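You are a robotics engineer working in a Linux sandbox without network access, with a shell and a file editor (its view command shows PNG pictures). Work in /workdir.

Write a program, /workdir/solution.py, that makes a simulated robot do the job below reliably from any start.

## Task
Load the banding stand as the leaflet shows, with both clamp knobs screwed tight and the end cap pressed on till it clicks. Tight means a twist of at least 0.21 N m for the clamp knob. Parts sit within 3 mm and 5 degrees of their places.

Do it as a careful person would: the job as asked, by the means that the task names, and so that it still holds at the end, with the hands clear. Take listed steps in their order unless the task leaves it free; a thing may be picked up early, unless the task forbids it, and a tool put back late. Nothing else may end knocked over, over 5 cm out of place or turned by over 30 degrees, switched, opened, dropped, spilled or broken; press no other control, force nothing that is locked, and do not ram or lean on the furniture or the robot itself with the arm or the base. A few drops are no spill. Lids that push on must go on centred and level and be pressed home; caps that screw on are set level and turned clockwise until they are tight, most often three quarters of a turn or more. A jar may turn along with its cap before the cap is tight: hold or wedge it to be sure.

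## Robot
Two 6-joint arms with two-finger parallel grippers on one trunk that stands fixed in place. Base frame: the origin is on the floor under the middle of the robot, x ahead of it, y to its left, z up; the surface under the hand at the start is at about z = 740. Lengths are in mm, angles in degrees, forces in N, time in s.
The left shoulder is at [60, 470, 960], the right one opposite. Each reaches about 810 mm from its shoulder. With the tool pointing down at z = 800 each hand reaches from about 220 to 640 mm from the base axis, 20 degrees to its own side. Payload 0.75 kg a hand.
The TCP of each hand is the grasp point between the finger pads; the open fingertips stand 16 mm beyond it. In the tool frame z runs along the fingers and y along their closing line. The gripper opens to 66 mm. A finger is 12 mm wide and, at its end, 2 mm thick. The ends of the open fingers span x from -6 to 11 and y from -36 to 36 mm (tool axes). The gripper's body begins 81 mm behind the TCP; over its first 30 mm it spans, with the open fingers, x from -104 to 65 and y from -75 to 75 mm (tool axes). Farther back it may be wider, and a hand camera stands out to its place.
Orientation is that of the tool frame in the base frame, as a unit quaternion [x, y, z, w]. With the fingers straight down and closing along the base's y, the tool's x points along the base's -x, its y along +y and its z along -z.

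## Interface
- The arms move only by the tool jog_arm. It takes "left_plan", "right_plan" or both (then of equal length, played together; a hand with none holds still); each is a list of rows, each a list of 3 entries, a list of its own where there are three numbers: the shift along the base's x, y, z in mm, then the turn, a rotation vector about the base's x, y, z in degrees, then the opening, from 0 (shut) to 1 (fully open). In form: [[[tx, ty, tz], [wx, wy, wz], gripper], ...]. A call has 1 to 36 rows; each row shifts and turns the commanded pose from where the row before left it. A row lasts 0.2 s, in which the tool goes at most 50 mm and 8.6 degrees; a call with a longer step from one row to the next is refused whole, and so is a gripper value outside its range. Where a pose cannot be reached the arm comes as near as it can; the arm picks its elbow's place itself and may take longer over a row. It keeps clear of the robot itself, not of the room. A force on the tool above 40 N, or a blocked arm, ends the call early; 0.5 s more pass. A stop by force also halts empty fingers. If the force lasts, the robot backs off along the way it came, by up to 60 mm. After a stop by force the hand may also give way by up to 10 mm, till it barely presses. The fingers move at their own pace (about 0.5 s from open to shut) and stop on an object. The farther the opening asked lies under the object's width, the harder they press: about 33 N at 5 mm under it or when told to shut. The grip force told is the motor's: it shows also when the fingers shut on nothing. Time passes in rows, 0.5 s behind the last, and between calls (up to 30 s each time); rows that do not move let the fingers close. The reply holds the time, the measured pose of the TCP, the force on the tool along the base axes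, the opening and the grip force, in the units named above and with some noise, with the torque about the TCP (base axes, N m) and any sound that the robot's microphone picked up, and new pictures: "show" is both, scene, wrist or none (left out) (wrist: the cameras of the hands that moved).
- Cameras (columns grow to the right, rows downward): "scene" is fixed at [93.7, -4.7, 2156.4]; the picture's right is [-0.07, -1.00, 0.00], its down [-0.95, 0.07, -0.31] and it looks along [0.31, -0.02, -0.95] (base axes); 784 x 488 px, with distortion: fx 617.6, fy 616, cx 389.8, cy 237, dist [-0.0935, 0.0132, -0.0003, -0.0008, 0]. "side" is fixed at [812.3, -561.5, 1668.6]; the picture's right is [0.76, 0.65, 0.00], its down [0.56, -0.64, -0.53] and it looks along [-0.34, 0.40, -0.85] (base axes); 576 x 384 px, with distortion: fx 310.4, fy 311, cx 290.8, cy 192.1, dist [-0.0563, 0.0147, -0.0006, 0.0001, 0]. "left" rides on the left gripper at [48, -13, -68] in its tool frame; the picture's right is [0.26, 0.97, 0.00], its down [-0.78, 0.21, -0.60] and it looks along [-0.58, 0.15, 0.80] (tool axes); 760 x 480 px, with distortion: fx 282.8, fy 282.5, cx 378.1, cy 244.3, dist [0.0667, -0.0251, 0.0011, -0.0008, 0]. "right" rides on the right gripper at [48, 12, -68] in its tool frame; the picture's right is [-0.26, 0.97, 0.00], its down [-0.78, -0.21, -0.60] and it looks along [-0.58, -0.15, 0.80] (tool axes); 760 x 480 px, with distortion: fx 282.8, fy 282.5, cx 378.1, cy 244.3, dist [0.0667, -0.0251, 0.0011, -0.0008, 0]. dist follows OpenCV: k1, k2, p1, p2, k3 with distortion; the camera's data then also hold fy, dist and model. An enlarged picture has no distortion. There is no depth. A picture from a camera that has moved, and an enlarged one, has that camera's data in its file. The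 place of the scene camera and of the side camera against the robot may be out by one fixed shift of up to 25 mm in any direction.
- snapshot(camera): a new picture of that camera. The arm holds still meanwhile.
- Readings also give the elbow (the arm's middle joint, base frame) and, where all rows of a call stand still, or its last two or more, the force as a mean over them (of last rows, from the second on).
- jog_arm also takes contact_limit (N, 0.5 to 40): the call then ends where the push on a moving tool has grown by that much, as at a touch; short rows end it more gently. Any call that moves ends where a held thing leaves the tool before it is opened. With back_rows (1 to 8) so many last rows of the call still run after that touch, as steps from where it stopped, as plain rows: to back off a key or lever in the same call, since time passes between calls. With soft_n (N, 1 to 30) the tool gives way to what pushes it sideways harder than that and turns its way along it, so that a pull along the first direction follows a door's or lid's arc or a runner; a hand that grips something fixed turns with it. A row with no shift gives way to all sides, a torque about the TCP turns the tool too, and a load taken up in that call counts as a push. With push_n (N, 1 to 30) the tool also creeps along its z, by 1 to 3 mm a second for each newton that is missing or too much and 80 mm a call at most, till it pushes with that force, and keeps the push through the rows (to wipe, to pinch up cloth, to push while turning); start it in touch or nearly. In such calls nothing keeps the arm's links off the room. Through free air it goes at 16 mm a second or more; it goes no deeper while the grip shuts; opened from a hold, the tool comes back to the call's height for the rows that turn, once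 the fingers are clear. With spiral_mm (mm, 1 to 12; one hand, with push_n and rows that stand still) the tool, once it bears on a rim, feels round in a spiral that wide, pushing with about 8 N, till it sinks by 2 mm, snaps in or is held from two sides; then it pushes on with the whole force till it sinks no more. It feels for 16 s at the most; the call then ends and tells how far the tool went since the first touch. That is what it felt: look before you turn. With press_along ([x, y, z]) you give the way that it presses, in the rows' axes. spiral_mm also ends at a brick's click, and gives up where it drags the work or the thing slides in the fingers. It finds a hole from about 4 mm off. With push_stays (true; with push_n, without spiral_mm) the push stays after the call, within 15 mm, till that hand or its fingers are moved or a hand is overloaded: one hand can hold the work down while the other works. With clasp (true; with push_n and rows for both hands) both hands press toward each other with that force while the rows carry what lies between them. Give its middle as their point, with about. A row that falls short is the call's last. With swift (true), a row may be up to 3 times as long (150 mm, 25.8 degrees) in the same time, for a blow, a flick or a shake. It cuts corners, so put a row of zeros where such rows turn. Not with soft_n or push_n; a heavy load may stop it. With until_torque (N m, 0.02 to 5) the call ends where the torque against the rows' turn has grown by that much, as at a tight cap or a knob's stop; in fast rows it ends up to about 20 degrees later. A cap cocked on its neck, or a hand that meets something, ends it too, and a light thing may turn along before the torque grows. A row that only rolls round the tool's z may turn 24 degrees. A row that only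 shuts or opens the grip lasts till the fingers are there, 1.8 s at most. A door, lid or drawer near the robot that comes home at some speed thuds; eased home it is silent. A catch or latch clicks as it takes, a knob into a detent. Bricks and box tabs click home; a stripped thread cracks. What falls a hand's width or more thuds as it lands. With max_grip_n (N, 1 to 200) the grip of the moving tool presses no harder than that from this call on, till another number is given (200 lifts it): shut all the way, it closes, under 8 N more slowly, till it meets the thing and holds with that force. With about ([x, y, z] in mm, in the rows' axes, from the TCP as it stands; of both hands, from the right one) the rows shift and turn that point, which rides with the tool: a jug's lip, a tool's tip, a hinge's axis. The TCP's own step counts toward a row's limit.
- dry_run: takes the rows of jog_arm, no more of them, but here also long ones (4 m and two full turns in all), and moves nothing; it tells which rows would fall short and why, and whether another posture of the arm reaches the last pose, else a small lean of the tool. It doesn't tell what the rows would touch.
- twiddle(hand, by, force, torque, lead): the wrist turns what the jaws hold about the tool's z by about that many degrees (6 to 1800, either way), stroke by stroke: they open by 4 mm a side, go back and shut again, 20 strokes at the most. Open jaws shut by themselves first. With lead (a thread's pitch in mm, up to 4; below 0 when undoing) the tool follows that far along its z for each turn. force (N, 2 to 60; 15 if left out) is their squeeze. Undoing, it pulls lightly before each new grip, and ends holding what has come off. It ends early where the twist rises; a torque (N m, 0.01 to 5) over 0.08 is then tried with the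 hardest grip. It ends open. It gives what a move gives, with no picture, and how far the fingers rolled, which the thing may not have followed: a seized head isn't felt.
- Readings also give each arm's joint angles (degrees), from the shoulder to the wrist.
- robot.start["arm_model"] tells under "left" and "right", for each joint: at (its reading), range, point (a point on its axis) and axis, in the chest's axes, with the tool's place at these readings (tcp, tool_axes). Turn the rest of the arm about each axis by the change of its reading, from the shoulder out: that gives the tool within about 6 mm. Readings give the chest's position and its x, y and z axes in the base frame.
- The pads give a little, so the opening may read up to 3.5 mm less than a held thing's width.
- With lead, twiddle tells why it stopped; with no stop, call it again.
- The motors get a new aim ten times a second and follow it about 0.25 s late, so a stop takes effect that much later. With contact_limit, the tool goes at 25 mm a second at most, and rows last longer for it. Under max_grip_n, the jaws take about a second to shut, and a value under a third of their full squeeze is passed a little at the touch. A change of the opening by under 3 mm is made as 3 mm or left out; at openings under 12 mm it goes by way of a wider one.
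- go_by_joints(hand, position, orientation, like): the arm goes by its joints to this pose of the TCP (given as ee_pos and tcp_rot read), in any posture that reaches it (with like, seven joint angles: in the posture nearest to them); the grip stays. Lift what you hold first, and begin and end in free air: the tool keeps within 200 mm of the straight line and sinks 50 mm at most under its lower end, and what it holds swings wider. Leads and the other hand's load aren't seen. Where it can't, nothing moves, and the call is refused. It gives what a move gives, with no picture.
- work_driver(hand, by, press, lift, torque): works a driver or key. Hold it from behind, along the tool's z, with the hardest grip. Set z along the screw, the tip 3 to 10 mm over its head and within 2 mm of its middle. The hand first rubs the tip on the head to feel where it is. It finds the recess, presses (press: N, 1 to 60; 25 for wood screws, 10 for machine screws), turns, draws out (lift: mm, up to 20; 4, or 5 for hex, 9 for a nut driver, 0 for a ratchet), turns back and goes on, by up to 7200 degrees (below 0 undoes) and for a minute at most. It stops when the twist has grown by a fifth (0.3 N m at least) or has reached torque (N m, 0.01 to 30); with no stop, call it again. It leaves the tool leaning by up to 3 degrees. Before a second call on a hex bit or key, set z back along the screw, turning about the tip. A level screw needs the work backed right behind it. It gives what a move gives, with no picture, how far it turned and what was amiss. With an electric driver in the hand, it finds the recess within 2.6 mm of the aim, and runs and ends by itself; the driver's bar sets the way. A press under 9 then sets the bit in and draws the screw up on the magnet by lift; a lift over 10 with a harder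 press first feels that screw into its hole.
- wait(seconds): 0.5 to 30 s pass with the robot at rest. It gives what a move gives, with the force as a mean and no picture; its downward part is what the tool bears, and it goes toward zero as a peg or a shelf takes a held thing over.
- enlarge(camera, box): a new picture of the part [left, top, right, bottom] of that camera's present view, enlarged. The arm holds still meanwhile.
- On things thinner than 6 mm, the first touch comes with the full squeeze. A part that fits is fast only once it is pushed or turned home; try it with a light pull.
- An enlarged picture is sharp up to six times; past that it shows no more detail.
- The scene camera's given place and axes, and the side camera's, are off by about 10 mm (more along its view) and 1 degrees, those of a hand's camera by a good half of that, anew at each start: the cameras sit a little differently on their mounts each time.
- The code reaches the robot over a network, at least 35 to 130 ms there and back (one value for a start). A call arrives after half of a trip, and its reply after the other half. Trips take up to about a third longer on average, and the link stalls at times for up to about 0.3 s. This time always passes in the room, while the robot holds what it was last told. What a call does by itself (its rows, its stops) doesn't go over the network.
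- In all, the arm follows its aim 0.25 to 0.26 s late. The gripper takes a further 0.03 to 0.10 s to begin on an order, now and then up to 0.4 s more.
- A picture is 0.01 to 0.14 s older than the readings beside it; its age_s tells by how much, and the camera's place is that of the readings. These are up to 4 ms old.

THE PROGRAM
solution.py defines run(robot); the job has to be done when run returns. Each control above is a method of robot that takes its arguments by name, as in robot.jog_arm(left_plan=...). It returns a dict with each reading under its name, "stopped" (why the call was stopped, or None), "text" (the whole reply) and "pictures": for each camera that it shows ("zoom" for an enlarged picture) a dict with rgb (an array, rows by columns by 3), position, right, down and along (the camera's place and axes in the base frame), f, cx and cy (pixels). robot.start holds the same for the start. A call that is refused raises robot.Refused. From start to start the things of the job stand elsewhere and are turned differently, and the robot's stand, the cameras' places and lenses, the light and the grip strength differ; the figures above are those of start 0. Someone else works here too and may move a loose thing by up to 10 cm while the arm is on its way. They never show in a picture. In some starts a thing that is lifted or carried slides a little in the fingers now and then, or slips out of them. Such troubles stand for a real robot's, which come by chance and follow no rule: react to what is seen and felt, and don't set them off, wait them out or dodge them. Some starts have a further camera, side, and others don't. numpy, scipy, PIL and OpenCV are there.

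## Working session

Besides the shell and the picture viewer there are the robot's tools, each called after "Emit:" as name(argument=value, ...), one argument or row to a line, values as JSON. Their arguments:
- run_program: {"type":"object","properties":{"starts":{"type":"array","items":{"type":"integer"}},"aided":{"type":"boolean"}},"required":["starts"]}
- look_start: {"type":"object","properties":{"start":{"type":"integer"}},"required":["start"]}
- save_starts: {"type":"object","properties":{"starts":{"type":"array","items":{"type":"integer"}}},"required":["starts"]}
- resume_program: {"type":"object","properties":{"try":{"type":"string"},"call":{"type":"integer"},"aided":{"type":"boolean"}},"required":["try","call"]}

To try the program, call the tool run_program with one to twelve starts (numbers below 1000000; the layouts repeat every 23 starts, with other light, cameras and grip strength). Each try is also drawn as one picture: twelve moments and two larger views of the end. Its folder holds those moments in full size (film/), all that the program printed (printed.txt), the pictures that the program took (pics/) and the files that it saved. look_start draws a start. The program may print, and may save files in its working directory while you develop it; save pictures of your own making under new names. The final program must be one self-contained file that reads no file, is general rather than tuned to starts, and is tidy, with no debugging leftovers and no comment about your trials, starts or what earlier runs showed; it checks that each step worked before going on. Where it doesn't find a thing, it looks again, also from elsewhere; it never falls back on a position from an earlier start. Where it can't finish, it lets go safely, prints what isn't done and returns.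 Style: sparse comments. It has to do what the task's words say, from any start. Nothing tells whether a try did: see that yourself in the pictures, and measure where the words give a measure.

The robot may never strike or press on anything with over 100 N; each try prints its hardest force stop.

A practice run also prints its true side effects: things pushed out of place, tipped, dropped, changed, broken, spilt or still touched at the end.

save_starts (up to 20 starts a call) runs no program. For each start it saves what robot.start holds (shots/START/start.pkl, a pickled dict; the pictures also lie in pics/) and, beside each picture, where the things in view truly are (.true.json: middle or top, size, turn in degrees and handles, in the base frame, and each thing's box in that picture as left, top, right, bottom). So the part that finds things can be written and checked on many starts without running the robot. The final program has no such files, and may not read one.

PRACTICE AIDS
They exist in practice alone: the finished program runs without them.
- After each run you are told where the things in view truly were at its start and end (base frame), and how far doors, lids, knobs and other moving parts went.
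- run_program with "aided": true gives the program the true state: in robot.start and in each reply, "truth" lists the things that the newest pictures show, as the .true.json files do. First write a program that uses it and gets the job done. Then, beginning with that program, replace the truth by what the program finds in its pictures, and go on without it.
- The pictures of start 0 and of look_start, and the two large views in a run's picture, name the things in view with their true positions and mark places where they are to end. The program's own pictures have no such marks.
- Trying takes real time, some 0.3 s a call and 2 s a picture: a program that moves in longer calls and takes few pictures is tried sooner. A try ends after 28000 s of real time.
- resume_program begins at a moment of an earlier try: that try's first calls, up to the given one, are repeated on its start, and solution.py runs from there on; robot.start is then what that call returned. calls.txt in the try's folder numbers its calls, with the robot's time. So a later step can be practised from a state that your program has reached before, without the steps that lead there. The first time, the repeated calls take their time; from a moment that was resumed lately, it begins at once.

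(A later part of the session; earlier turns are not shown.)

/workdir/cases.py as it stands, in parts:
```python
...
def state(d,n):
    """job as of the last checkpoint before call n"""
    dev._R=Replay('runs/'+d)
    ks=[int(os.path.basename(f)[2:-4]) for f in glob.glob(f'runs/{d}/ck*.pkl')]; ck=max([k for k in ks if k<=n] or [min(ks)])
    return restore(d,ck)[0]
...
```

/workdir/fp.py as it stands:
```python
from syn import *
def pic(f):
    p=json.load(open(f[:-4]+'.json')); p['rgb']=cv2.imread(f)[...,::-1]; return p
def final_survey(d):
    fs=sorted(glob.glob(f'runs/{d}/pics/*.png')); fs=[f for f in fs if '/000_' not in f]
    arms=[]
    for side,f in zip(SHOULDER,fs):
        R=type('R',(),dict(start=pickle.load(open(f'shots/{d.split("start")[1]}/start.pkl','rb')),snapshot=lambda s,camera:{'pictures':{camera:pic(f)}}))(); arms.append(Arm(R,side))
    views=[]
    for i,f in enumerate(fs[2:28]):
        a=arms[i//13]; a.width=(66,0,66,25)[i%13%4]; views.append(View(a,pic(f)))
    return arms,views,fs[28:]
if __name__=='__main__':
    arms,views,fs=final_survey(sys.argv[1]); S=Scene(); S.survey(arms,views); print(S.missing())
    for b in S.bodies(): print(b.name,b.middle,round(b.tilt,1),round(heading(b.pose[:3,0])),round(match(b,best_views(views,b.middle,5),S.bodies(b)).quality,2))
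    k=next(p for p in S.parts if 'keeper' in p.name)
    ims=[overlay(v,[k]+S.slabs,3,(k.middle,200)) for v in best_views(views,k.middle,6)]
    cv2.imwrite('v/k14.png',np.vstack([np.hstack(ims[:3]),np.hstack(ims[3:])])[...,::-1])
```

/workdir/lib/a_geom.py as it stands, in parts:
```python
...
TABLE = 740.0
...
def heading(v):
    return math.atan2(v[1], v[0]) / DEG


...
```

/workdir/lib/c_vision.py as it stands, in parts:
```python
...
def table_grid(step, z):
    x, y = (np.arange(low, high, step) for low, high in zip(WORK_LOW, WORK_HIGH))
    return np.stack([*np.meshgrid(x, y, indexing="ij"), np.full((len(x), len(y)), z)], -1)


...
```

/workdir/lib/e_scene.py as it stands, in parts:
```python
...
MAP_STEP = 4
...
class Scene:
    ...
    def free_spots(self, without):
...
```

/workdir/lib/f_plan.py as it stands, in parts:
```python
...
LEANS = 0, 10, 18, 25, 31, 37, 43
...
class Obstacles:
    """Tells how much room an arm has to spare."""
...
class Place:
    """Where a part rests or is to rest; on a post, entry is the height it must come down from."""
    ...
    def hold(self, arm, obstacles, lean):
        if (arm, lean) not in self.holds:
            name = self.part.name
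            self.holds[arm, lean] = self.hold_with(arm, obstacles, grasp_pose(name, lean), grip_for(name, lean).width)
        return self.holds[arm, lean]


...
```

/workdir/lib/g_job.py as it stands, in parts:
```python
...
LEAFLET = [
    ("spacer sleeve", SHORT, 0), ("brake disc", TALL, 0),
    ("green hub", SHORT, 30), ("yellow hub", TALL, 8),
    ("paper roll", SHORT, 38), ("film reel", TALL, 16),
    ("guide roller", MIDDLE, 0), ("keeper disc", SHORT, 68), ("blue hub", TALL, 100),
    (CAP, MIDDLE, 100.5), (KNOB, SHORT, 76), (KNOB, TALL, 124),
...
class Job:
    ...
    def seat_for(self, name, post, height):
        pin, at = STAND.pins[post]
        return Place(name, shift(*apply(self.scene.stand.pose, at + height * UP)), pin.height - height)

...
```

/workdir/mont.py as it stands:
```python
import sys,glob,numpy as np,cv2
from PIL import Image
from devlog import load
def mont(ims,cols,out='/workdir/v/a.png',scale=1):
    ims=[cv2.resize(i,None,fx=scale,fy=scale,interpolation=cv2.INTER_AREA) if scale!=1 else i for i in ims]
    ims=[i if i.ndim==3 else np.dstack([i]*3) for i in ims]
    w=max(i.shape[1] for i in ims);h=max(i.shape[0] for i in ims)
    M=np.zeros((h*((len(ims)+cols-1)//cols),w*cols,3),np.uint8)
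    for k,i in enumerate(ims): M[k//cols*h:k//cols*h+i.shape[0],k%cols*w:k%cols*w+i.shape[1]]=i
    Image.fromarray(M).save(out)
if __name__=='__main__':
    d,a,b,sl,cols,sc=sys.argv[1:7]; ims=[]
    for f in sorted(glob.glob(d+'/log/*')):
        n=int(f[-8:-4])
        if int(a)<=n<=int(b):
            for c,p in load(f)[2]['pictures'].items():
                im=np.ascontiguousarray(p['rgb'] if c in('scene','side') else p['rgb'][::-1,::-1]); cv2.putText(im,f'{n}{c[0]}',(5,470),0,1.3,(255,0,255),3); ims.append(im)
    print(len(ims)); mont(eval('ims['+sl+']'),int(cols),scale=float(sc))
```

```bash
cd /workdir && cat lib/f_plan.py; cat devtail.py devlog.py | head -90; ls runs/035_start2307 | head -30
```

```text
# ---------------------------------------------------------------- planning

# width between the pads, height of the lowest fingertip corner over the part's underside, length in touch
Grip = collections.namedtuple("Grip", "width low length")
GRIPS = {
    "brake disc": Grip(44, 1.3, 6), "keeper disc": Grip(58, 1.3, 6),
    "yellow hub": Grip(36.6, 10.5, 10), "green hub": Grip(36.6, 12, 17), "blue hub": Grip(58, 10, 14),
    "film reel": Grip(56, 70, 25), "paper roll": Grip(56, 7, 22),
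    "guide roller": Grip(22, 74, 25), "spacer sleeve": Grip(22, 7, 22),
    "clamp knob": Grip(31.4, 3.5, 11), "end cap": Grip(18, 2.5, 9),
}
FLANGE_GRIP = Grip(58, 1.3, 6)
# tilts from which an overturned hub drops onto its underside
RIGHTING = {"yellow hub": (40, 55, 67), "green hub": (30, 45, 58), "blue hub": (50, 70, 84)}
HAND_BOXES = np.array([[[-36, -75, -97], [32, 75, -81]], [[-42, -45, -200], [42, 45, -97]],
                       [[36, -28, -100], [66, 28, -62]], [[-104, -23, -135], [-30, 23, -99]]], float)
CARRIAGE = box((-24, 24), (0, 32), (-85, -62))
JAW_PLANES = [planes_of(piece) for piece in (FINGER, KNUCKLE, CARRIAGE)]
HAND_CORNERS = np.vstack([box(*limits.T) for limits in HAND_BOXES])
LEANS = 0, 10, 18, 25, 31, 37, 43
ODD_LEANS = 49, 55, 70, 90, 110, 129, 137, -37, -43, -49, -55, -80, -122, -131, -137
KNOB, CAP = "clamp knob", "end cap"
KNOB_OPENING, ARC_STEP = 48.0, 5
Hold = collections.namedtuple("Hold", "cost tool width opening")
Transfer = collections.namedtuple("Transfer", "cost arm source target goal")


def grip_for(name, lean):
    return FLANGE_GRIP if name in ("yellow hub", "green hub") and lean in ODD_LEANS else GRIPS[name]


def grasp_pose(name, lean):
    """The tool in the part's frame, leaning so far from the part's axis."""
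    grip, (_, low, high) = grip_for(name, lean), max(SHAPES[name].walls)
    pad = np.array([3.15 + 5.15 * math.sin(2 * lean * DEG), 0, 16 - grip.length / 6 - 4 * (60 < abs(lean) < 120)])
    tool = turn(y=180 - lean) @ shift(*-pad)
    tips = apply(tool, FINGER[:2])[:, 2]
    if abs(lean) <= 60:
        return shift(z=grip.low - tips.min()) @ tool
    return shift(z=(low + high) / 2 if abs(lean) < 120 else high - 1.5 - tips.max()) @ tool


def distance_to_segment(points, a, b):
    along = np.clip((points - a) @ (b - a) / ((b - a) @ (b - a)), 0, 1)
    return np.linalg.norm(points - a - along[:, None] * (b - a), axis=1)


class Obstacles:
    """Tells how much room an arm has to spare."""

    def __init__(self, scene, without=None):
        self.scene = scene
        resting = [body for body in scene.bodies(without) if not body.held]
        self.points = np.vstack([apply(body.pose, body.shape.skin(5.0)) for body in resting])
        self.leaflet = max([scene.stand.middle[0] + 170] + [p.middle[0] + 45 for p in scene.parts if not p.held])

    @staticmethod
    def hand_room(local, width):
        jaw = np.stack([local[:, 0], np.abs(local[:, 1]) - width / 2, local[:, 2]], 1)
        jaw = jaw[(np.abs(jaw - [0, 15, -35]) < [55, 45, 80]).all(1)]
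        rooms = [(jaw @ planes[:, :3].T + planes[:, 3]).max(1).min(initial=30) - need
                 for planes, need in zip(JAW_PLANES, (1.5, 3, 4))]
        local = local[local[:, 2] < -30]
        outside = np.maximum(HAND_BOXES[:, :1] - local, local - HAND_BOXES[:, 1:]).clip(0)
        return min(*rooms, math.sqrt((outside ** 2).sum(-1).min(initial=1200)) - 5)

    def room(self, arm, q, width, held=None):
        elbow, wrist, tool = arm.base() @ arm_frames(arm.side, q)
        points = self.points[np.abs(self.points[:, :2] - (tool[:2, 3] + wrist[:2, 3]) / 2).max(1) < 260]
        rooms = [self.hand_room(apply(inverse(tool), points), width),
                 distance_to_segment(points[::3], wrist[:3, 3], elbow[:3, 3]).min(initial=99) - 58]
        corners = apply(tool, HAND_CORNERS)
        tips = apply(tool, np.vstack([(np.vstack([FINGER, KNUCKLE]) + [0, width / 2, 0]) * [1, s, 1] for s in (-1, 1)]))
        ahead, up = corners[:, 0], corners[:, 2] - TABLE
        rooms += [(corners[:, 2] - self.scene.ground(corners)).min() - 5,
                  20 * ((tips[:, 2] - self.scene.ground(tips)).min() - 0.2),
                  (self.leaflet + 0.15 * up - ahead)[up < 290].min(initial=99),
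                  ahead[up < 200].min(initial=999) - 200]
        if held:
            local, shape = apply(inverse(tool @ held.pose), points), held.shape
            rooms.append(np.maximum(np.hypot(local[:, 0], local[:, 1]) - shape.radius,
                                    np.abs(local[:, 2] - shape.height / 2) - shape.height / 2).min(initial=99) - 2)
            rim = apply(tool @ held.pose, np.vstack([ring(r, z, 20)[:, :3] for r, z in shape.profile]))
            rooms.append((rim[:, 2] - self.scene.ground(rim)).min() - 2)
        return min(rooms)

    def route(self, arm, goal):
        """A joint path to the goal, over the things in between."""
        start, width, options = arm.q, max(arm.width, arm.opening), []
        first, last = (self.room(arm, q, width, arm.held) for q in (start, goal))
        for height in TABLE + np.array([0, 70, 110, 150, 190, 230, 270, 320]):
            stops = [start, arm.raised(start, height), arm.raised(goal, height), goal]
            path = [q for a, b in zip(stops, stops[1:]) if np.abs(a - b).max() > 0.01 for q in swing(a, b)] or [goal]
            fine = np.array([(a + b) / 2 if half else b for a, b in zip([start] + path, path) for half in (1, 0)])
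            spare = math.inf
            for i, q in enumerate(fine):
                need = min(16, first - 2 + 3 * i, last - 2 + 3 * (len(fine) - 1 - i))
                spare = min(spare, self.room(arm, q, width, arm.held) - need)
                if spare < -12:
                    break
            if spare >= 0:
                return path
            options.append((spare, path))
        spare, path = max(options, key=lambda option: option[0])
        if spare < -12:
            raise Trouble("no free way for the arm")
        return path


def posture_cost(q):
    return (max(0, 55 - q[2]) / 14) ** 2 + (max(0, 28 - q[4]) / 10) ** 2 + (q[3] / 80) ** 2 + (q[5] / 140) ** 4


def approach_poses(tool, part):
    """Where the hand stops on its way to a grasp: for a first look, and just clear of the part."""
    axis = part.pose[:3, 2] * np.sign(part.pose[2, 2])
    axis = axis if axis[2] > 0.6 else unit(UP - tool[2, 1] * tool[:3, 1])
    top = max((apply(part.pose, ring(r, z, 20)[:, :3]) @ axis).max() for r, z in part.shape.profile)
    near = shift(*axis * (top - (apply(tool, FINGER[:2]) @ axis).min() + 3)) @ tool @ shift(z=-8)
    return [shift(z=10) @ near @ shift(z=-55), near]


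def best_hold(arm, obstacles, tools, passage, width):
    """The tool pose whose passage suits the arm best and leaves the most room."""
    rated, best = [], None
    openings = sorted({min(width + spare, FULL_OPENING) for spare in (14, 7)}, reverse=True) if width else [0]
    for tool in tools:
        if tool[2, 2] > -0.45 or not within_limits(arm.solve(tool)):
            continue
        path = [arm.solve(pose) for pose in passage(tool)]
        if all(within_limits(q) for q in path) and np.abs(np.diff(path, axis=0)).max() < 45:
            lean = angle_between(tool[:3, 2], -UP)
            cost = max(map(posture_cost, path)) + ((lean - 15) / 28) ** 2 + max(0, lean - 56) / 2
            cost += 3 * sum(norm((tool - failed)[:3, 3]) < 20 and abs(tool[:3, 1] @ failed[:3, 1]) > 0.88
                            for failed in obstacles.scene.failed_grasps)
            rated.append((cost + (tool[2, 1] / 0.2) ** 2 + 2 * max(0, tool[2, 0]), tool, path))
    for cost, tool, path in sorted(rated, key=lambda item: item[0]):
        for rank, opening in enumerate(openings):
            if best and cost + 0.7 * rank >= best.cost:
                break
            room = math.inf
            for q in path[::-1]:
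                room = min(room, obstacles.room(arm, q, opening))
                if room < 0:
                    break
            else:
                total = cost + 0.7 * rank + 3 * math.exp(-room / 3)
                if not best or total < best.cost:
                    best = Hold(total, tool, width, opening)
    return best


def subdivided(poses, pace):
    out = poses[:1]
    for a, b in zip(poses, poses[1:]):
        count = max(1, math.ceil(norm(b[:3, 3] - a[:3, 3]) / pace))
        out += [shift(*(b - a)[:3, 3] * (i + 1) / count) @ a for i in range(count)]
    return out


class Place:
    """Where a part rests or is to rest; on a post, entry is the height it must come down from."""

    def __init__(self, name, pose, entry=None):
        self.part, self.entry, self.holds = Body(SHAPES[name], pose, FLAT, name), entry, {}

    def passage(self, tool):
        if self.entry is None:
            return subdivided(approach_poses(tool, self.part) + [tool], 30)
        above = shift(z=self.entry + 16) @ tool
        return subdivided([shift(z=8) @ above @ shift(z=-18), above, tool], 30)

    def hold_with(self, arm, obstacles, grasp, width):
        pose, shape = self.part.pose, self.part.shape
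        grasps = [grasp] + [shape.flip @ grasp] * shape.reversible
        tools = [pose @ turn(z=yaw) @ grasp for grasp in grasps for yaw in range(0, 360, 10)]
        if abs(self.part.tilt - 90) < 80:
            tips = np.array([apply(tool, box(FINGER[:2, 0], (-width / 2 - 7, width / 2 + 7), [16])) for tool in tools])
            lifts = (obstacles.scene.ground(tips) + 1.2 - tips[..., 2]).max(1).clip(0, 2.5)
            tools = [shift(z=lift) @ tool for lift, tool in zip(lifts, tools)]
        return best_hold(arm, obstacles, tools, self.passage, width)

    def hold(self, arm, obstacles, lean):
        if (arm, lean) not in self.holds:
            name = self.part.name
            self.holds[arm, lean] = self.hold_with(arm, obstacles, grasp_pose(name, lean), grip_for(name, lean).width)
        return self.holds[arm, lean]


def turning_arc(arm, obstacles, point, lean):
    """The longest clockwise run of tool poses, by whole facets, round a knob whose underside is at the point."""
    grasp, run, best, last = grasp_pose(KNOB, lean), [], [], None
    tools = [shift(*point) @ turn(z=-yaw) @ grasp for yaw in range(0, 360, ARC_STEP)]
    postures = [arm.solve(tool) for tool in tools]
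    free = [fit_to_turn(arm, obstacles, q) for q in postures]
    for tool, q, fit in 2 * list(zip(tools, postures, free)):
        if not fit or run and np.abs(q - last).max() > 2.4 * ARC_STEP:
            run = []
        if fit:
            run, last = run + [tool], q
        best = max(best, run, key=len)
    spare = (len(best) - 1) % (30 // ARC_STEP)
    return best[spare // 2:len(best) - (spare + 1) // 2]


def fit_to_turn(arm, obstacles, q):
    return within_limits(q) and q[2] > 36 and q[4] > 18 and obstacles.room(arm, q, KNOB_OPENING) > 1


def plan_transfer(scene, arms, part, start, seat):
    """The first pick-and-place of the cheapest way to the seat, by way of the table where need be."""
    obstacles, shape = Obstacles(scene, part), part.shape
    upright = part.tilt < 50
    leans = [lean for lean in (LEANS if upright else LEANS + ODD_LEANS) if Obstacles.hand_room(
        apply(inverse(grasp_pose(part.name, lean)), shape.skin(4.0)), grip_for(part.name, lean).width + 7) > -0.5]

    @functools.cache
    def transfer(a, b):
        options = []
        for arm, lean in itertools.product(arms, leans):
            ends = [a, b] if b is not seat else [b, a]
            if all(end.hold(arm, obstacles, lean) for end in ends):
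                source, target = a.hold(arm, obstacles, lean), b.hold(arm, obstacles, lean)
                options.append(Transfer(source.cost + target.cost + 2, arm, source, target, b))
        return min(options, key=lambda option: option.cost, default=None)

    def cheapest(chains):
        rated = [(sum(transfer(*leg).cost for leg in zip(chain, chain[1:])), transfer(*chain[:2]))
                 for chain in chains if all(transfer(*leg) for leg in zip(chain, chain[1:]))]
        return min(rated, key=lambda item: item[0], default=(math.inf, None))

    def spots_near(*wishes):
        spots = scene.free_spots(part)
        return spots[sorted({np.linalg.norm(spots[:, :2] - wish, axis=1).argmin() for wish in wishes if len(spots)})]

    def tilted(tilt, rise=0):
        return [Place(part.name, shape.resting(turn(z=yaw) @ turn(y=tilt), spot + rise * UP))
                for spot in spots_near((380, 230 * side)) for yaw in range(0, 180 if shape.reversible else 360, 30)]

    chains, side = [[start, seat]], np.sign(part.middle[1])
    if cheapest(chains)[0] > 7:
        spots = spots_near((340, 0), (300, 70), (300, -70), (370, 300 * side))
        stands = [Place(part.name, shift(*spot)) for spot in spots]
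        chains += [[start, stand, seat] for stand in stands]
        if cheapest(chains)[0] > 16:
            can_lie = not upright and shape.height > 0.9 * shape.radius
            lying = tilted(118 if part.name == "green hub" else 90) if can_lie else []
            chains += [[start, stop, stand, seat] for stop in stands + lying for stand in stands if stop is not stand]
            chains += [[start, stop, seat] for stop in lying]
            for tilt in RIGHTING.get(part.name, ()):
                if not upright and cheapest(chains)[1] is None:
                    chains += [[start, *stop, brink] for brink in tilted(tilt, 6) for stop in [(), *zip(lying)]]
    cost, first = cheapest(chains)  #D
    if first: log("plan", part.name, first.arm.side, round(cost, 1), "direct" if first.goal is seat else first.goal.part.middle, "tilt", round(part.tilt), *[(round(float(h.cost), 1), round(angle_between(h.tool[:3, 2], -UP)), first.arm.solve(h.tool).round().astype(int).tolist()) for h in (first.source, first.target)])  #D
    return cheapest(chains)[1]



# ======== practice only
import os, sys, pickle, time, traceback
np.set_printoptions(precision=1, suppress=True, linewidth=220)
cv2.setNumThreads(1)
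_R = None; _LOG = None
def log(*a):
    print(getattr(_R, 'n', ''), *a, file=_LOG, flush=True)
class _P(pickle.Pickler):
    def persistent_id(s, o):
        if o is _R and o is not None: return ('robot',)
        if isinstance(o, type) and globals().get(o.__name__) is o and o.__module__ == Job.__module__: return ('cls', o.__name__)
        if isinstance(o, Round):
            for k, v in SHAPES.items():
                if v is o: return ('shape', k)
class _U(pickle.Unpickler):
    def persistent_load(s, p): return _R if p[0] == 'robot' else globals()[p[1]] if p[0] == 'cls' else SHAPES[p[1]]
def checkpoint(job, tag, extra=None):
    for a in job.arms: a.view = None
    log('==== CHECKPOINT', tag, 't', _R.last.get('t'), 'cpu', round(time.process_time()))
    if _LOG: _P(open(f'ck{_R.n}.pkl', 'wb')).dump((job, {k: v for k, v in (extra or {}).items() if k != 'self'}))
def restore(d, n):
    out = _U(open(f'/workdir/runs/{d}/ck{n}.pkl', 'rb')).load()
    for a in out[0].arms: a.__dict__.setdefault("span", 0.)
    out[0].scene.__dict__.setdefault("failed_grasps", [])
    return out
def run(robot):
    global _R, _LOG
    _LOG = open('out.txt', 'w'); _R = Rec(robot, RESUME[1] if RESUME else 0)
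    try:
        job, extra = restore(*RESUME) if RESUME else (Job(_R), {})
        if 'experiment' in globals(): experiment(job, _R, **extra)
        else: job.work()
        log('END t', _R.last.get('t'), 'cpu', round(time.process_time()))
    except Exception:
        log(traceback.format_exc()); print(traceback.format_exc()[-300:])
def tr(robot, *names, cam='right'):
    r = robot.snapshot(camera=cam)
    return [(t['name'][:7], t['centre'], t.get('tilt'), t.get('yaw')) for t in r.get('truth', []) if any(n in t['name'] for n in names)]
def said(r): return [l[:200] for l in r['text'].splitlines() if not l.startswith(('t:','left_','right_','chest','left joints','right joints'))]
def truth(*names): return [(t['centre'], t['yaw']) for t in _R.last.get('truth', []) if any(n in t['name'] for n in names)]
import os, pickle, time, cv2, numpy as np
class Rec:
    def __init__(s, robot, first=0):
        s._r=robot; s.start=robot.start; s.Refused=robot.Refused; s.n=first; os.makedirs('log',exist_ok=True); s.truth={}
        s._save('start',{},robot.start)
    def _save(s,name,k,r):
        e=dict(r); e['pictures']={c:{**p,'rgb':cv2.imencode('.png',p['rgb'],[cv2.IMWRITE_PNG_COMPRESSION,1])[1]} for c,p in r.get('pictures',{}).items()}
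        pickle.dump((name,k,e),open(f'log/{s.n:04d}.pkl','wb')); s.last=r
    def __getattr__(s,name):
        if name.startswith('_'): raise AttributeError(name)
        def f(**k):
            r=getattr(s._r,name)(**k); s.n+=1; s._save(name,k,r); return r
        return f
def load(path):
    name,k,e=pickle.load(open(path,'rb'))
    for p in e['pictures'].values(): p['rgb']=cv2.imdecode(p['rgb'],cv2.IMREAD_COLOR)
    return name,k,e
class End(BaseException): pass
class Replay:
    class Refused(Exception): pass
    def __init__(s,d,n=0):
        s.d=d; s.n=n; s.start=s.last=load(f'{d}/log/{n:04d}.pkl')[2]
    def __getattr__(s,name):
        if name.startswith('_'): raise AttributeError(name)
        def f(**k):
            s.n+=1; p=f'{s.d}/log/{s.n:04d}.pkl'
            if not os.path.exists(p): raise End('end of log')
            nm,k0,e=load(p)
            if nm!=name or k0.get('show')!=k.get('show'): raise End(f'diverged at {s.n}: {nm} vs {name}')
            s.last=e; return e
        return f
calls.txt
ck105.pkl
ck106.pkl
ck119.pkl
ck186.pkl
ck200.pkl
ck267.pkl
ck281.pkl
ck57.pkl
ck78.pkl
film
film.png
log
out.txt
pics
printed.txt
solution.py
```

```bash
cd /workdir && cat lib/e_scene.py; cat syn.py | head -70
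```

```text
# ---------------------------------------------------------------- finding things

MAP_STEP = 4
FLAT = (30, 30, 0.3, 0.2, 0.2, 5)
LYING = (30, 30, 0.7, 3, 3, 10)
LOOSE = (30, 30, 2, 5, 5, 5)
FREE = (30, 30, 10, 15, 15, 15)


def top_view(views, grid, feature):
    """Mean over the views of a picture feature at the points of a level grid."""
    total = weights = 0
    for view in views:
        pixels = view.project(grid)
        weight = view.sample(view.clear_area, pixels) * (250 / np.linalg.norm(grid - view.pose[:3, 3], axis=-1)) ** 3
        total, weights = total + weight * feature(view, pixels), weights + weight
    return (total / (weights + 0.02)).astype(np.float32)


def tint(view, pixels):
    tones = view.sample(view.tones, pixels).astype(np.float32)
    return tones / tones.sum(-1, keepdims=True)


def busyness(view, pixels):
    """High where edges of several directions lie close together."""
    edges = view.edges.astype(np.float32) / 127
    amount = cv2.blur(np.linalg.norm(edges, axis=-1), (25, 25)) - np.linalg.norm(cv2.blur(edges, (25, 25)), axis=-1)
    return view.sample(amount, pixels)


def salience(view, pixels, colour):
    """Likeness to a colour, for white and black weighted by how light or dark it is."""
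    light = np.maximum(view.sample(view.hsv, pixels)[..., 2] / view.arm.level, 0.3)
    weight = {WHITE: light / 2, PALE: light / 2, BLACK: 0.5 / light}.get(colour, 1)
    return view.likeness(pixels, colour) * weight ** 2


def oddness_map(views):
    """From above: 0 where the bare table shows, up to 1 elsewhere."""
    grid, usual = table_grid(MAP_STEP, TABLE + 9), {}
    for view in views:
        pixels = view.project(grid[10:-15:4, 45:-45:4])
        usual.setdefault(view.arm, []).append(tint(view, pixels)[view.sample(view.clear_area, pixels)])
    for arm, tints in usual.items():
        tints = np.vstack(tints)
        usual[arm] = np.median(tints[tints[:, 1] >= np.median(tints[:, 1])], 0)
    return top_view(views, grid, lambda v, p: np.minimum(np.linalg.norm(tint(v, p) - usual[v.arm], axis=-1) / 0.015, 1))


def find_slabs(views, wanted):
    """Finds plates as rectangles of another colour than the table's."""
    step, odd = MAP_STEP, oddness_map(views)
    grid = table_grid(step, TABLE + 9)
    ticks = np.arange(-46, 47) * step
    around = np.stack([*np.meshgrid(ticks, ticks, indexing="ij"), np.zeros((93, 93))], -1)
    found = []
    for kinds in wanted:
        shape, options = kinds[0], []
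        for yaw in range(0, 180, 2):
            outside = (np.abs(apply(turn(z=-yaw), around)[..., :2]) - shape.half).max(-1)
            kernel = -np.sign(outside) * (np.abs(outside) < 14) + 0.1 * (outside < 0)
            score = cv2.filter2D(odd - 0.5, -1, kernel.astype(np.float32), borderType=cv2.BORDER_CONSTANT)
            for other in found:
                score[np.linalg.norm(grid - other.middle, axis=-1) < 150] = -1e9
            options.append((score.max(), *grid[np.unravel_index(score.argmax(), score.shape)][:2], yaw))
        _, x, y, yaw = max(options)
        near = best_views(views, np.array([x, y, TABLE]), 7)
        body = Body(shape, shift(x, y, TABLE) @ turn(z=yaw))
        fit_outlines([(view, body) for view in near], [body.change], [6, 4, 2.5, 1.5])
        ways = [Body(way, body.pose @ turn(z=yaw)) for way in kinds for yaw in (0, 180)]
        found.append(max(ways, key=lambda way: sum(
            slide_to_edges(Body(pin, way.pose @ shift(*at)), best_views(views, apply(way.pose, at + pin.middle), 6), 3)
            * pin.height for pin, at in way.shape.pins)))
    return found


def overlap(body, other):
    if not isinstance(other.shape, Round) or other.held or other.tilt > 45:
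        return False
    apart = body.middle - other.middle
    return apart[2] < 0.4 * other.shape.height and norm(apart[:2]) < 0.8 * (body.shape.radius + other.shape.radius)


class Scene:
    def __init__(self):
        self.stand = self.cluttered = None
        self.slabs, self.parts, self.loaded, self.failed_grasps = [], [], [], []

    def bodies(self, without=None):
        return [body for body in self.slabs + self.parts if body is not without]

    def ground(self, points, margin=0.0):
        """Height of the table, board or plate under each point."""
        points = np.asarray(points, float)
        height = np.full(points.shape[:-1], TABLE)
        for slab in self.slabs:
            on = (np.abs(apply(inverse(slab.pose), points)[..., :2]) < slab.shape.half + margin).all(-1)
            height = np.where(on, TABLE + slab.shape.height, height)
        return height

    def resting_poses(self, shape, spot, upset):
        """The ways a part can rest on the ground near a spot, each with the freedom to leave it in a fit."""
        ways = [np.eye(4)] + [turn(x=180)] * (upset and not shape.reversible)
        for floor in {float(self.ground(spot, margin)) for margin in (-8, 8)}:
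            foot = np.array([*spot[:2], floor])
            for way in ways:
                yield shape.resting(way, foot), FLAT
            if shape.height > (0.9 if upset else 1.5) * shape.radius:
                for yaw in range(0, 180 if shape.reversible else 360, 12 if shape.height > 50 else 20):
                    yield shape.resting(turn(z=yaw) @ turn(y=90), foot), LYING
        for slab in self.slabs:
            local = apply(inverse(slab.pose), spot)[:2]
            beyond = local - np.clip(local, 8 - slab.shape.half, slab.shape.half - 8)
            if 0 < norm(beyond) < shape.radius + 14 + shape.height / 4:
                hinge = np.cross(UP, slab.pose[:3, :2] @ unit(beyond))
                for lean, way in itertools.product((9, 15, 22) if shape.radius > 20 else (18, 28, 38), ways):
                    yield shape.resting(turn(*hinge * lean) @ way, np.array([*spot[:2], TABLE])), LOOSE

    def propped_poses(self, shape, spot):
        """Poses of all tilts, for a part that rests on or against something."""
        for tilt in range(0, 91 if shape.reversible else 181, 18):
            count = max(1, round(18 * math.sin(tilt * DEG)))
            for yaw, rise in itertools.product(np.arange(count) * 360 / count, (2, 12, 24)):
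                yield shape.resting(turn(z=yaw) @ turn(y=tilt), np.array([*spot[:2], self.ground(spot) + rise])), FREE

    def likely_spots(self, views, others, colour, bore, radius, height, around=None, reach=0.0):
        step = MAP_STEP
        grid = table_grid(step, TABLE + 3 + height)
        if around is not None:
            grid = grid[np.abs(grid[:, 0, 0] - around[0]) < reach][:, np.abs(grid[0, :, 1] - around[1]) < reach]
        score = top_view(views, grid, functools.partial(salience, colour=colour) if colour else busyness)
        x, y = np.mgrid[-12:13, -12:13] * step
        out, bearing = np.hypot(x, y), np.arctan2(y, x) / DEG
        areas = [(out < radius) & (out > bore - 6)]
        areas += [(np.abs(out - radius - 10) < 7) & (np.abs(wrap(bearing - way)) <= 45) for way in range(0, 360, 45)]
        face, *beside = (cv2.filter2D(score, -1, area / area.sum()) for area in areas)
        score = (face - (0.8 if colour else 0.55) * np.sort(beside, 0)[4:].mean(0)) / (face + 0.5)
        for other in others:
            if isinstance(other.shape, Round) and not other.held:
                score[np.linalg.norm((grid - other.middle)[..., :2], axis=-1) < other.shape.radius + 5] = 0
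        least = max(0.1 * score.max(), 0.005)
        while score.max() > least:
            spot = grid[np.unravel_index(score.argmax(), score.shape)]
            score[np.linalg.norm(grid - spot, axis=-1) < radius + 8] = 0
            yield spot

    def match_at(self, name, spots, views, others, upset, propped):
        shape, trials, matches = SHAPES[name], [], []
        for spot in spots:
            near, poses = best_views(views, (spot + [*spot[:2], TABLE]) / 2, 5, others), []
            for pose, freedom in self.propped_poses(shape, spot) if propped else self.resting_poses(shape, spot, upset):
                body = Body(shape, pose, freedom, name)
                score = slide_to_edges(body, near, 9 + shape.extent / 4 if shape.colour else 21, others)
                if not any(overlap(body, other) for other in others):
                    poses.append((score, body))
            trials += sorted(poses, key=lambda trial: -trial[0])[:10 if propped else 3]
        for _, body in sorted(trials, key=lambda trial: -trial[0])[:5 if shape.colour and not propped else 10]:
            near = best_views(views, body.middle, 5, others)
            fit_outlines([(view, body) for view in near], [body.change], [4, 3] * propped + [2.5, 1.5, 1, 0.7], others)
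            found = match(body, near, others, evidence=min(len(views) / 3, 1.8))
            matches.append(found._replace(merit=found.merit * (1.0 if body.tilt < 2 else 0.95)))
        return best_match(matches)

    def find(self, name, views, others, upset=False, propped=False, **region):
        """The best match for a part that none of the other bodies explains."""
        shape, best = SHAPES[name], NO_MATCH
        signs = [(shape.colour, shape.bore, shape.radius, min(shape.height, 40 if shape.colour else 20))]
        if name == "film reel":
            signs = signs * upset + [(CARDBOARD, 0, 22, shape.height)]
        sources = [self.likely_spots(views, others, *sign, **region) for sign in signs]
        for count in [2] if propped else [6] * 5:
            spots = [spot for source in sources for spot in itertools.islice(source, count)]
            best = best_match([best, self.match_at(name, spots, views, others, upset, propped)])
            if best.quality > 0.65:
                break
        return best

    def find_anyhow(self, name, views, **region):
        found = self.find(name, views, self.bodies(), True, **region)
        if found.quality < 0.62 and len(views) > 2:
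            propped = self.find(name, views, self.bodies(), True, True, **region)
            if propped.quality > max(0.68, found.quality + 0.15):
                return propped
        return found

    def survey(self, arms, views):
        for arm in arms:
            own = [view for view in views if view.arm is arm]
            calibrate_lens(arm, own)
            arm.level = table_level(own)
        calibrate_by_colours(arms, views)
        self.slabs = find_slabs(views, [BOARDS, BOARDS, [STAND]])
        self.stand = self.slabs[-1]
        self.adjust(arms, views, [4, 3, 2, 1.2])
        self.cluttered = cv2.blur(oddness_map(views), (21, 21))
        self.take_stock(views, 0.55)
        self.adjust(arms, views, [1.2, 0.8, 0.6])
        self.take_stock(views, 0.5)

    def revise(self, views):
        """Checks all things against new views, and seeks those that are not where they were."""
        def stays(body):
            return self.confirm(body, best_views(views, body.middle, 6), 8, body.change.spread, 0.3)

        if not all([stays(slab) for slab in self.slabs]):
            self.slabs = find_slabs(views, [BOARDS, BOARDS, [self.stand.shape]])
            self.stand = self.slabs[-1]
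            for slab in self.slabs:
                stays(slab)
        self.cluttered = cv2.blur(oddness_map(views), (21, 21))
        self.parts = [part for part in self.parts if stays(part)]
        self.take_stock(views, 0.55, True)

    def find_on_post(self, name, views, foot, length):
        """The best match for a part along a post, or fallen beside it."""
        shape, others, free = SHAPES[name], self.bodies(), (3, 3, 3, 8, 8, 8)
        poses = [shift(z=z) for z in np.arange(0, length + 3, 2)]
        for yaw, (out, lean) in itertools.product(range(0, 360, 30), ((0.55, 30), (1.35, 0))):
            poses.append(turn(z=yaw) @ shift(out * shape.radius, 0, shape.radius * lean / 100) @ turn(y=lean))
        poses += [pose @ shape.flip for pose in poses if not shape.reversible]
        trials = [Body(shape, shift(*foot) @ pose, free, name) for pose in poses]
        trials = sorted(trials, key=lambda body: -slide_to_edges(body, views, 7.5, others))[:8]
        for body in trials:
            fit_outlines([(view, body) for view in views], [body.change], [2.5, 1.5, 1, 0.7, 0.5], others)
        return best_match(match(body, views, others) for body in trials)

    def missing(self):
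        names = list(SHAPES) + ["clamp knob"]
        for part in self.parts + self.loaded:
            names.remove(part.name)
        return names

    def count_as_loaded(self, part, at):
        self.parts.remove(part)
        self.loaded.append(part)
        self.stand.shape = self.stand.shape.with_pin(part.shape, at)

    def accept(self, found, least):
        if found.quality > least:
            self.parts.append(found.body)
        return found.quality > least

    def take_stock(self, views, least, upset=False):
        for name in self.missing():
            self.accept(self.find(name, views, self.bodies(), upset), least)

    def confirm(self, body, views, reach, spread, least, others=None, or_at=()):
        """Corrects a body's pose from close views; tells whether it is there."""
        others, matches = others or self.bodies(body), []
        for pose, slide in itertools.product([body.pose, *or_at], (False, True)):
            trial = Body(body.shape, pose, spread, held=body.held)
            if slide:
                slide_to_edges(trial, views, reach, others, 0.75)
            fit_outlines([(view, trial) for view in views], [trial.change], [1.2, 0.8, 0.5, 0.4], others)
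            found = match(trial, views, others, False)
            matches.append(found._replace(merit=found.merit * (0.96 if matches else 1.0)))
        found = best_match(matches)
        log("confirm", body.name, round(found.quality, 2), *([found.body.middle - body.middle, round(angle_between(body.pose[:3, 2], found.body.pose[:3, 2]), 1)] if found.body else []), [round(m.merit / (found.merit + 1e-9) * 100) for m in matches])  #D
        if found.quality > least:
            body.place(found.body.pose)
        return found.quality > least

    def free_spots(self, without):
        grid = table_grid(MAP_STEP, TABLE)
        spots = grid[::8, ::8][self.cluttered[::8, ::8] < 0.45]
        spots = spots[(spots[:, 0] > 280) & (spots[:, 0] < 460) & (self.ground(spots, 45) == TABLE)]
        for part in self.parts:
            if part is not without:
                spots = spots[np.linalg.norm((spots - part.middle)[:, :2], axis=1) > part.shape.extent + 55]
        return spots

    def adjust(self, arms, views, reaches):
        """Fits the arms' errors and the poses of all things to all views at once."""
        pairs = [(view, body) for view in views for body in self.bodies()
                 if body in self.slabs or view.inside(view.project(body.middle))]
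        pairs += [(view, Body(view.fingers, np.eye(4), held=True)) for view in views if view.fingers.width > 15]
        unknowns = [unknown for arm in arms for unknown in arm.errors]
        unknowns += [view.slack for view in views] + [body.change for body in self.bodies()]
        unknowns += [arm.eye for arm in arms if self.parts]
        fit_outlines(pairs, unknowns, reaches, self.parts)


from cases import *
import dev; dev.log=lambda *a:None
def synth(stand,parts=(),boards=(),upto=0):
    job=state('022_start29',60); sc=job.scene=Scene()
    sc.stand=Body(STAND,shift(stand[0],stand[1],TABLE)@turn(z=stand[2]))
    sc.slabs=[Body(BOARDS[0],shift(x,y,TABLE)@turn(z=a)) for x,y,a in boards]+[sc.stand]
    sc.parts=[Body(SHAPES[n],shift(x,y,float(sc.ground([x,y,0]))),FLAT,n) for n,x,y in parts]
    sc.cluttered=np.zeros(table_grid(MAP_STEP,TABLE).shape[:2],np.float32)
    for n,post,h in LEAFLET[:upto]:
        p=Body(SHAPES[n],np.eye(4),FLAT,n); sc.parts.append(p); sc.count_as_loaded(p,STAND.pins[post][1]+h*UP)
    return job
if __name__=='__main__':
    job=synth((464,-149,-10),[('keeper disc',467,-323),('blue hub',518,202),(KNOB,607,192),(KNOB,439,-403),(CAP,588,-511)],[(563,197,-96),(493,-439,-96)],7)
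    sc=job.scene; part=sc.parts[0]; ob=Obstacles(sc,part); seat=job.seat_for(*LEAFLET[7]); st=Place(part.name,part.pose)
    print('leaflet',ob.leaflet)
    for lean in LEANS+(49,55):
        print(lean,round(Obstacles.hand_room(apply(inverse(grasp_pose(part.name, lean)), part.shape.skin(4.0)),65),1),[[(h:=p.hold(a,ob,lean)) and round(h.cost,1) for p in (st,seat)] for a in job.arms])
```

```bash
cd /workdir && cat cases.py | head -30; cat > t35.py <<'E'
from cases import *
import dev; dev.log=lambda *a:None
job=state('035_start2307',105); sc=job.scene
part=[p for p in sc.parts if p.name=='green hub'][0]
print(part.middle,part.tilt,[(s.middle,round(heading(s.pose[:3,0]))) for s in sc.slabs])
ob=Obstacles(sc,part); seat=job.seat_for(*LEAFLET[2]); st=Place(part.name,part.pose)
print(seat.part.middle)
for lean in LEANS:
    print(lean,[[(h:=p.hold(a,ob,lean)) and round(h.cost,1) for p in (st,seat)] for a in job.arms])
sp=sc.free_spots(part); print(len(sp)); print(sp[:, :2].tolist())
cv2.imwrite('v/cl.png',cv2.resize((sc.cluttered*255).clip(0,255).astype(np.uint8)[::-1,::-1],None,fx=2,fy=2))
g=table_grid(MAP_STEP,TABLE); print(g[0,0],g[-1,-1])
E
python t35.py
```

```text
from dev import *
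import dev
def state(d,n):
    """job as of the last checkpoint before call n"""
    dev._R=Replay('runs/'+d)
    ks=[int(os.path.basename(f)[2:-4]) for f in glob.glob(f'runs/{d}/ck*.pkl')]; ck=max([k for k in ks if k<=n] or [min(ks)])
    return restore(d,ck)[0]
def view_at(job,d,n):
    nm,k,e=load(f'runs/{d}/log/{n:04d}.pkl'); arm=job.arms[k['camera']=='right']
    for m in range(n,0,-1):
        r=pickle.load(open(f'runs/{d}/log/{m:04d}.pkl','rb'))[2]
        if 'left_width' in r: arm.note(r); break
    return View(arm,list(e['pictures'].values())[0])
def looks(d,a,b): return [n for n in range(a,b+1) if pickle.load(open(f'runs/{d}/log/{n:04d}.pkl','rb'))[0]=='snapshot']
[399.82 319.27 764.19] 0.10895895537172816 [(array([ 558.74, -443.97,  747.9 ]), -83), (array([480.22, 227.14, 747.86]), 107), (array([ 531.02, -124.33,  754.82]), -83)]
[ 542.8  -223.64  800.81]
0 [[np.float64(0.4), None], [None, np.float64(0.3)]]
10 [[np.float64(0.2), None], [None, np.float64(0.1)]]
18 [[np.float64(0.5), None], [None, np.float64(0.1)]]
25 [[np.float64(1.0), None], [None, np.float64(0.2)]]
31 [[np.float64(1.5), None], [None, np.float64(0.6)]]
37 [[np.float64(2.0), None], [None, np.float64(1.2)]]
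43 [[np.float64(2.6), None], [None, np.float64(1.8)]]
24
[[294.0, -700.0], [294.0, -668.0], [294.0, -636.0], [294.0, -604.0], [326.0, -700.0], [326.0, -668.0], [326.0, -636.0], [326.0, -604.0], [326.0, -572.0], [358.0, -700.0], [358.0, -668.0], [358.0, -636.0], [358.0, -604.0], [358.0, -572.0], [390.0, -700.0], [390.0, -668.0], [390.0, -636.0], [390.0, -604.0], [390.0, -572.0], [422.0, -700.0], [422.0, -668.0], [422.0, 420.0], [454.0, -700.0], [454.0, -668.0]]
[ 230. -700.  740.] [746. 696. 740.]
```

```bash
cd /workdir && cat t2.py | head -40; ls sv | head; ls runs/035_start2307/pics | head -40; sed -n 1,140p lib/c_vision.py
```

```text
from t24 import *
def check(d):
    t0=time.time(); arms,views,T=get(d); S=Scene()
    try: S.survey(arms,views)
    except Trouble as e: print(d,'TROUBLE',e); return
    bad=[]
    if T:
        P=np.array([b.middle for b in S.bodies()]); Q=P-np.array([err(b,T)[0] for b in S.bodies()])
        f=lambda x:shift(x[0],x[1])@turn(z=x[2]); r=least_squares(lambda x:(apply(f(x),Q)-P)[:,:2].ravel(),np.zeros(3),loss='soft_l1',f_scale=.5)
        for t in T: t['centre']=apply(f(r.x),t['centre'])
        for b in S.bodies():
            e,a=err(b,T)
            if norm(e[:2])>2.2 or abs(a)>3.5 or (b.name and abs(e[2])>2): bad.append(f'BAD {b.name or ("stand" if b is S.stand else "board")} {norm(e[:2]):.0f}/{a:.0f}')
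    qs=sorted((round(match(b,best_views(views,b.middle,5),S.bodies(b)).quality,2),b.name or 'slab') for b in S.bodies())
    print(d[9:],S.missing(),' '.join(f'{n.split()[-1]} {q}' for q,n in qs if q<.6),*bad,flush=True)
    pickle.dump(([[u.x for u in a.errors+[a.eye]]+[a.level] for a in arms],[v.slack.x for v in views],[((BOARDS+[STAND]).index(b.shape),b.pose) for b in S.slabs],[(p.name,p.pose) for p in S.parts]),open(f'sv/{d}.pkl','wb'))
for d in mine(allruns()): check(d)
019_start0.col
019_start0.pkl
019_start0.tf
019_start1.col
019_start1.pkl
019_start1.tf
019_start2.col
019_start2.pkl
019_start2.tf
019_start3.col
000_left.json
000_left.png
000_right.json
000_right.png
000_scene.json
000_scene.png
000_side.json
000_side.png
001_left.json
001_left.png
002_right.json
002_right.png
007_left.json
007_left.png
010_left.json
010_left.png
012_left.json
012_left.png
015_left.json
015_left.png
017_left.json
017_left.png
020_left.json
020_left.png
022_left.json
022_left.png
025_left.json
025_left.png
027_left.json
027_left.png
030_left.json
030_left.png
032_left.json
032_left.png
035_left.json
035_left.png
037_left.json
037_left.png
041_right.json
041_right.png
# ---------------------------------------------------------------- pictures and outline fitting

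class Unknown:
    def __init__(self, spread):
        self.spread = np.array(spread, float)
        self.x = np.zeros(len(spread))


class Body:
    """A shape at an adjustable pose, given in the base frame or, while held, in the tool frame."""

    def __init__(self, shape, pose, spread=(30, 30, 0.1, 0.05, 0.05, 5), name="", held=False):
        self.shape, self.name, self.held, self.fast = shape, name, held, False
        self.place(pose, spread)

    def place(self, pose, spread=None):
        self.origin = pose
        self.change = Unknown(self.change.spread if spread is None else spread)

    def locate(self):
        x = self.change.x
        return shift(*x[:3]) @ turn_about(apply(self.origin, self.shape.middle), x[3:]) @ self.origin

    pose = property(locate)

    @property
    def middle(self):
        return apply(self.origin, self.shape.middle) + self.change.x[:3]

    @property
    def tilt(self):
        return angle_between(self.pose[:3, 2], UP)


def camera_pose(picture):
    pose = shift(*picture["position"])
    u, _, v = np.linalg.svd(np.array([picture[k] for k in ("right", "down", "along")], float).T)
    pose[:3, :3] = u @ v
    return pose


class View:
    """One picture of a hand camera."""

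    def __init__(self, arm, picture):
        self.arm, self.fingers = arm, Fingers(arm.width)
        self.reading = solve_joints(arm.side, camera_pose(picture) @ inverse(arm.mount), arm.reading[4] < 0)
        self.load = gravity_load(arm.side, self.reading)
        self.slack = Unknown([0.4, 0.4, 0.4, 0.12, 0.12, 0.12])
        self.focal = np.array([picture["f"], picture.get("fy", picture["f"])])
        self.centre = np.array([picture["cx"], picture["cy"]])
        self.dist = np.array(picture.get("dist", np.zeros(5)), float)
        rgb = np.ascontiguousarray(picture["rgb"], np.uint8)
        self.size = np.array(rgb.shape[1::-1])
        self.hsv = cv2.cvtColor(cv2.GaussianBlur(rgb, (0, 0), 1.0), cv2.COLOR_RGB2HSV_FULL)
        tones = cv2.GaussianBlur(np.sqrt(rgb.astype(np.float32) + 12), (0, 0), 0.8) * 3000
        self.tones = tones.astype(np.uint16)
        gx, gy = cv2.Sobel(tones, -1, 1, 0, scale=0.125), cv2.Sobel(tones, -1, 0, 1, scale=0.125)
        xx, yy, xy = (cv2.transform(a * b, np.ones((1, 3))) for a, b in ((gx, gx), (gy, gy), (gx, gy)))
        self.noise = math.sqrt(np.median(xx[::3, ::3])) * 1.15 + 12
        gain = 127 * self.strength(np.sqrt(xx + yy)) / (xx + yy + 1)
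        self.edges = np.dstack([(xx - yy) * gain, 2 * xy * gain]).astype(np.int8)
        self.update()

    def strength(self, slope):
        excess = np.maximum(slope / self.noise - 1.5, 0)
        return excess / (excess + 3)

    def locate(self):
        x = self.slack.x
        tool = self.arm.forward(self.reading + self.arm.offset.x + self.arm.flex.x * self.load)
        return shift(*x[:3]) @ tool @ turn(*x[3:]) @ self.arm.lens()

    def update(self):
        self.pose, self.lens = self.locate(), self.arm.lens()
        self.tool = self.pose @ inverse(self.lens)

    def imagined_from(self, tool):
        view = copy.copy(self)
        view.tool, view.pose = tool, tool @ self.lens
        return view

    def distortion(self, x, y):
        k1, k2, p1, p2, k3 = self.dist
        r2 = np.minimum(x * x + y * y, 2.9)
        swell = r2 * (k1 + r2 * (k2 + r2 * k3))
        return x * swell + 2 * p1 * x * y + p2 * (r2 + 2 * x * x), y * swell + p1 * (r2 + 2 * y * y) + 2 * p2 * x * y

    def project(self, points, pose=None):
        pose = self.pose if pose is None else pose
        local = (points - pose[:3, 3]) @ pose[:3, :3]
        depth = np.maximum(local[..., 2], 1e-3)
        x, y = np.clip(local[..., 0] / depth, -3, 3), np.clip(local[..., 1] / depth, -3, 3)
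        dx, dy = self.distortion(x, y)
        return np.stack([x + dx, y + dy], -1) * self.focal + self.centre

    def ray(self, pixel):
        seen = ideal = (np.asarray(pixel) - self.centre) / self.focal
        for _ in range(10):
            ideal = seen - self.distortion(*ideal)
        return unit([*ideal, 1])

    def inside(self, pixels, margin=4):
        return ((pixels > margin) & (pixels < self.size - 1 - margin)).all(-1)

    def sample(self, image, pixels):
        at = np.clip(np.rint(pixels).astype(int), 0, self.size - 1)
        return image[at[..., 1], at[..., 0]]

    def coloured(self, hsv, colour, slack=1.0):
        hue, tolerance, pale, vivid, dark, bright = colour
        s, v, level = hsv[..., 1], hsv[..., 2], self.arm.level
        hues = np.abs(wrap(np.arange(256) * 360 / 256 - hue)) <= tolerance * slack
        return hues[hsv[..., 0]] & (s >= 255 * pale / slack) & (s <= 255 * vivid * slack) \
            & (v >= min(dark * level, 235) / slack) & (v <= bright * level * slack)

    def likeness(self, pixels, colour):
        """1 where the colour shows, less where sheen, shade or tinted light alters it."""
        hsv = self.sample(self.hsv, pixels)
        return 0.4 * self.coloured(hsv, colour) + 0.6 * self.coloured(hsv, colour, 1.45)

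    def clear_area(self):
        mask = np.ones(self.size[::-1], np.uint8)
        for piece in self.fingers.pieces:
            shares = np.linspace(0, 1, 12)[:, None, None, None]
            points = (piece[:, None] * shares + piece * (1 - shares)).reshape(-1, 3)
            points = points[apply(inverse(self.lens), points)[:, 2] > 4]
            cv2.fillConvexPoly(mask, cv2.convexHull(self.project(points, self.lens).astype(np.int32)), 0)
        return cv2.erode(mask, np.ones((9, 9), np.uint8), borderValue=0) > 0


class Sighting:
    """The visible outline of a body in a view."""

    def __init__(self, view, body, others=(), spacing=4.0):
        self.view, self.body, self.others = view, body, others
        self.camera = view.lens if body.held else view.pose
        pose, eye = body.pose, self.camera[:3, 3]
        self.scale = view.focal[0] / norm(body.middle - eye)
```

View /workdir/v/cl.png

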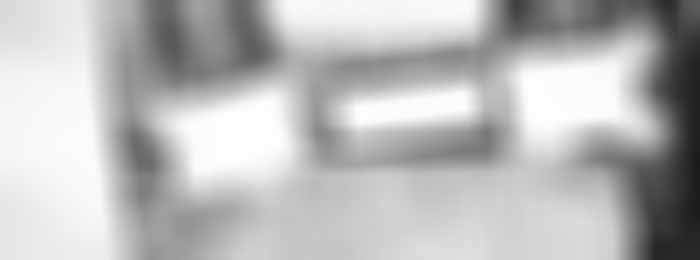

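```bash
cd /workdir && cat t24.py | head -30; cat par.sh; cat t25.py | head -20; nproc
```

```text
# cache calibrated surveys
from fp import *
def get(d):
    if os.path.exists(f'runs/{d}/log'): arms,views,T=survey_data('runs/'+d)
    else: arms,views,_=final_survey(d); T=None
    return arms,views,T
def cached(d):
    arms,views,T=get(d); f=f'sv/{d}.pkl'; S=Scene()
    if not os.path.exists(f):
        S.survey(arms,views)
        if d=='028_start14' and S.missing(): S.parts.append(Body(SHAPES['keeper disc'],shift(472.2,-318.7,748.3),FLAT,'keeper disc'))
        pickle.dump(([[u.x for u in a.errors+[a.eye]]+[a.level] for a in arms],[v.slack.x for v in views],[((BOARDS+[STAND]).index(b.shape),b.pose) for b in S.slabs],[(p.name,p.pose) for p in S.parts]),open(f,'wb'))
    A,V,B,P=pickle.load(open(f,'rb'))
    for a,xs in zip(arms,A):
        for u,x in zip(a.errors+[a.eye],xs): u.x=x
        a.level=xs[-1]
    for v,x in zip(views,V): v.slack.x=x; v.update()
    S.slabs=[Body((BOARDS+[STAND])[i],p) for i,p in B]; S.stand=S.slabs[-1]; S.parts=[Body(SHAPES[n],p,FLAT,n) for n,p in P]
    return arms,views,S
def allruns():
    out={}
    for d in sorted(os.listdir('runs')):
        if d>='019' and (os.path.exists(f'runs/{d}/log/0002.pkl') or not os.path.exists(f'runs/{d}/log')): out.setdefault(d.split('start')[1],d)
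    return list(out.values())
def mine(L): 
    return L[int(sys.argv[1])::2] if sys.argv[1] in '01' else [d for d in L if any(a in d for a in sys.argv[1:])]
if __name__=='__main__':
  for d in mine(allruns()):
    arms,views,S=cached(d); out=[]; rows=[]
    for i,p in enumerate(S.parts):
# par.sh script args... : splits args over two processes
s=$1; shift; a=(); b=(); i=0; for x in "$@"; do if (( i++ % 2 )); then b+=($x); else a+=($x); fi; done
(python $s "${a[@]}" > x/o0.txt 2>&1 & python $s "${b[@]}" > x/o1.txt 2>&1; wait); cat x/o0.txt x/o1.txt | cut -c1-260
from dev import *
R={}
for f in glob.glob('sv/*.col'):
    D={}
    for n,*x in pickle.load(open(f,'rb')): D.setdefault(n,[]).append(x)
    for n,x in D.items(): R.setdefault(n,[]).append(np.median(x,0))
for n,x in R.items():
    x=np.array(x); print(f'{n:14s}',SHAPES[n].colour,'dh',np.percentile(x[:,0],[0,50,100]).round(),'s',np.percentile(x[:,1],[0,10,50,90,100]),'v',np.percentile(x[:,2],[0,10,50,90,100]))
2
```

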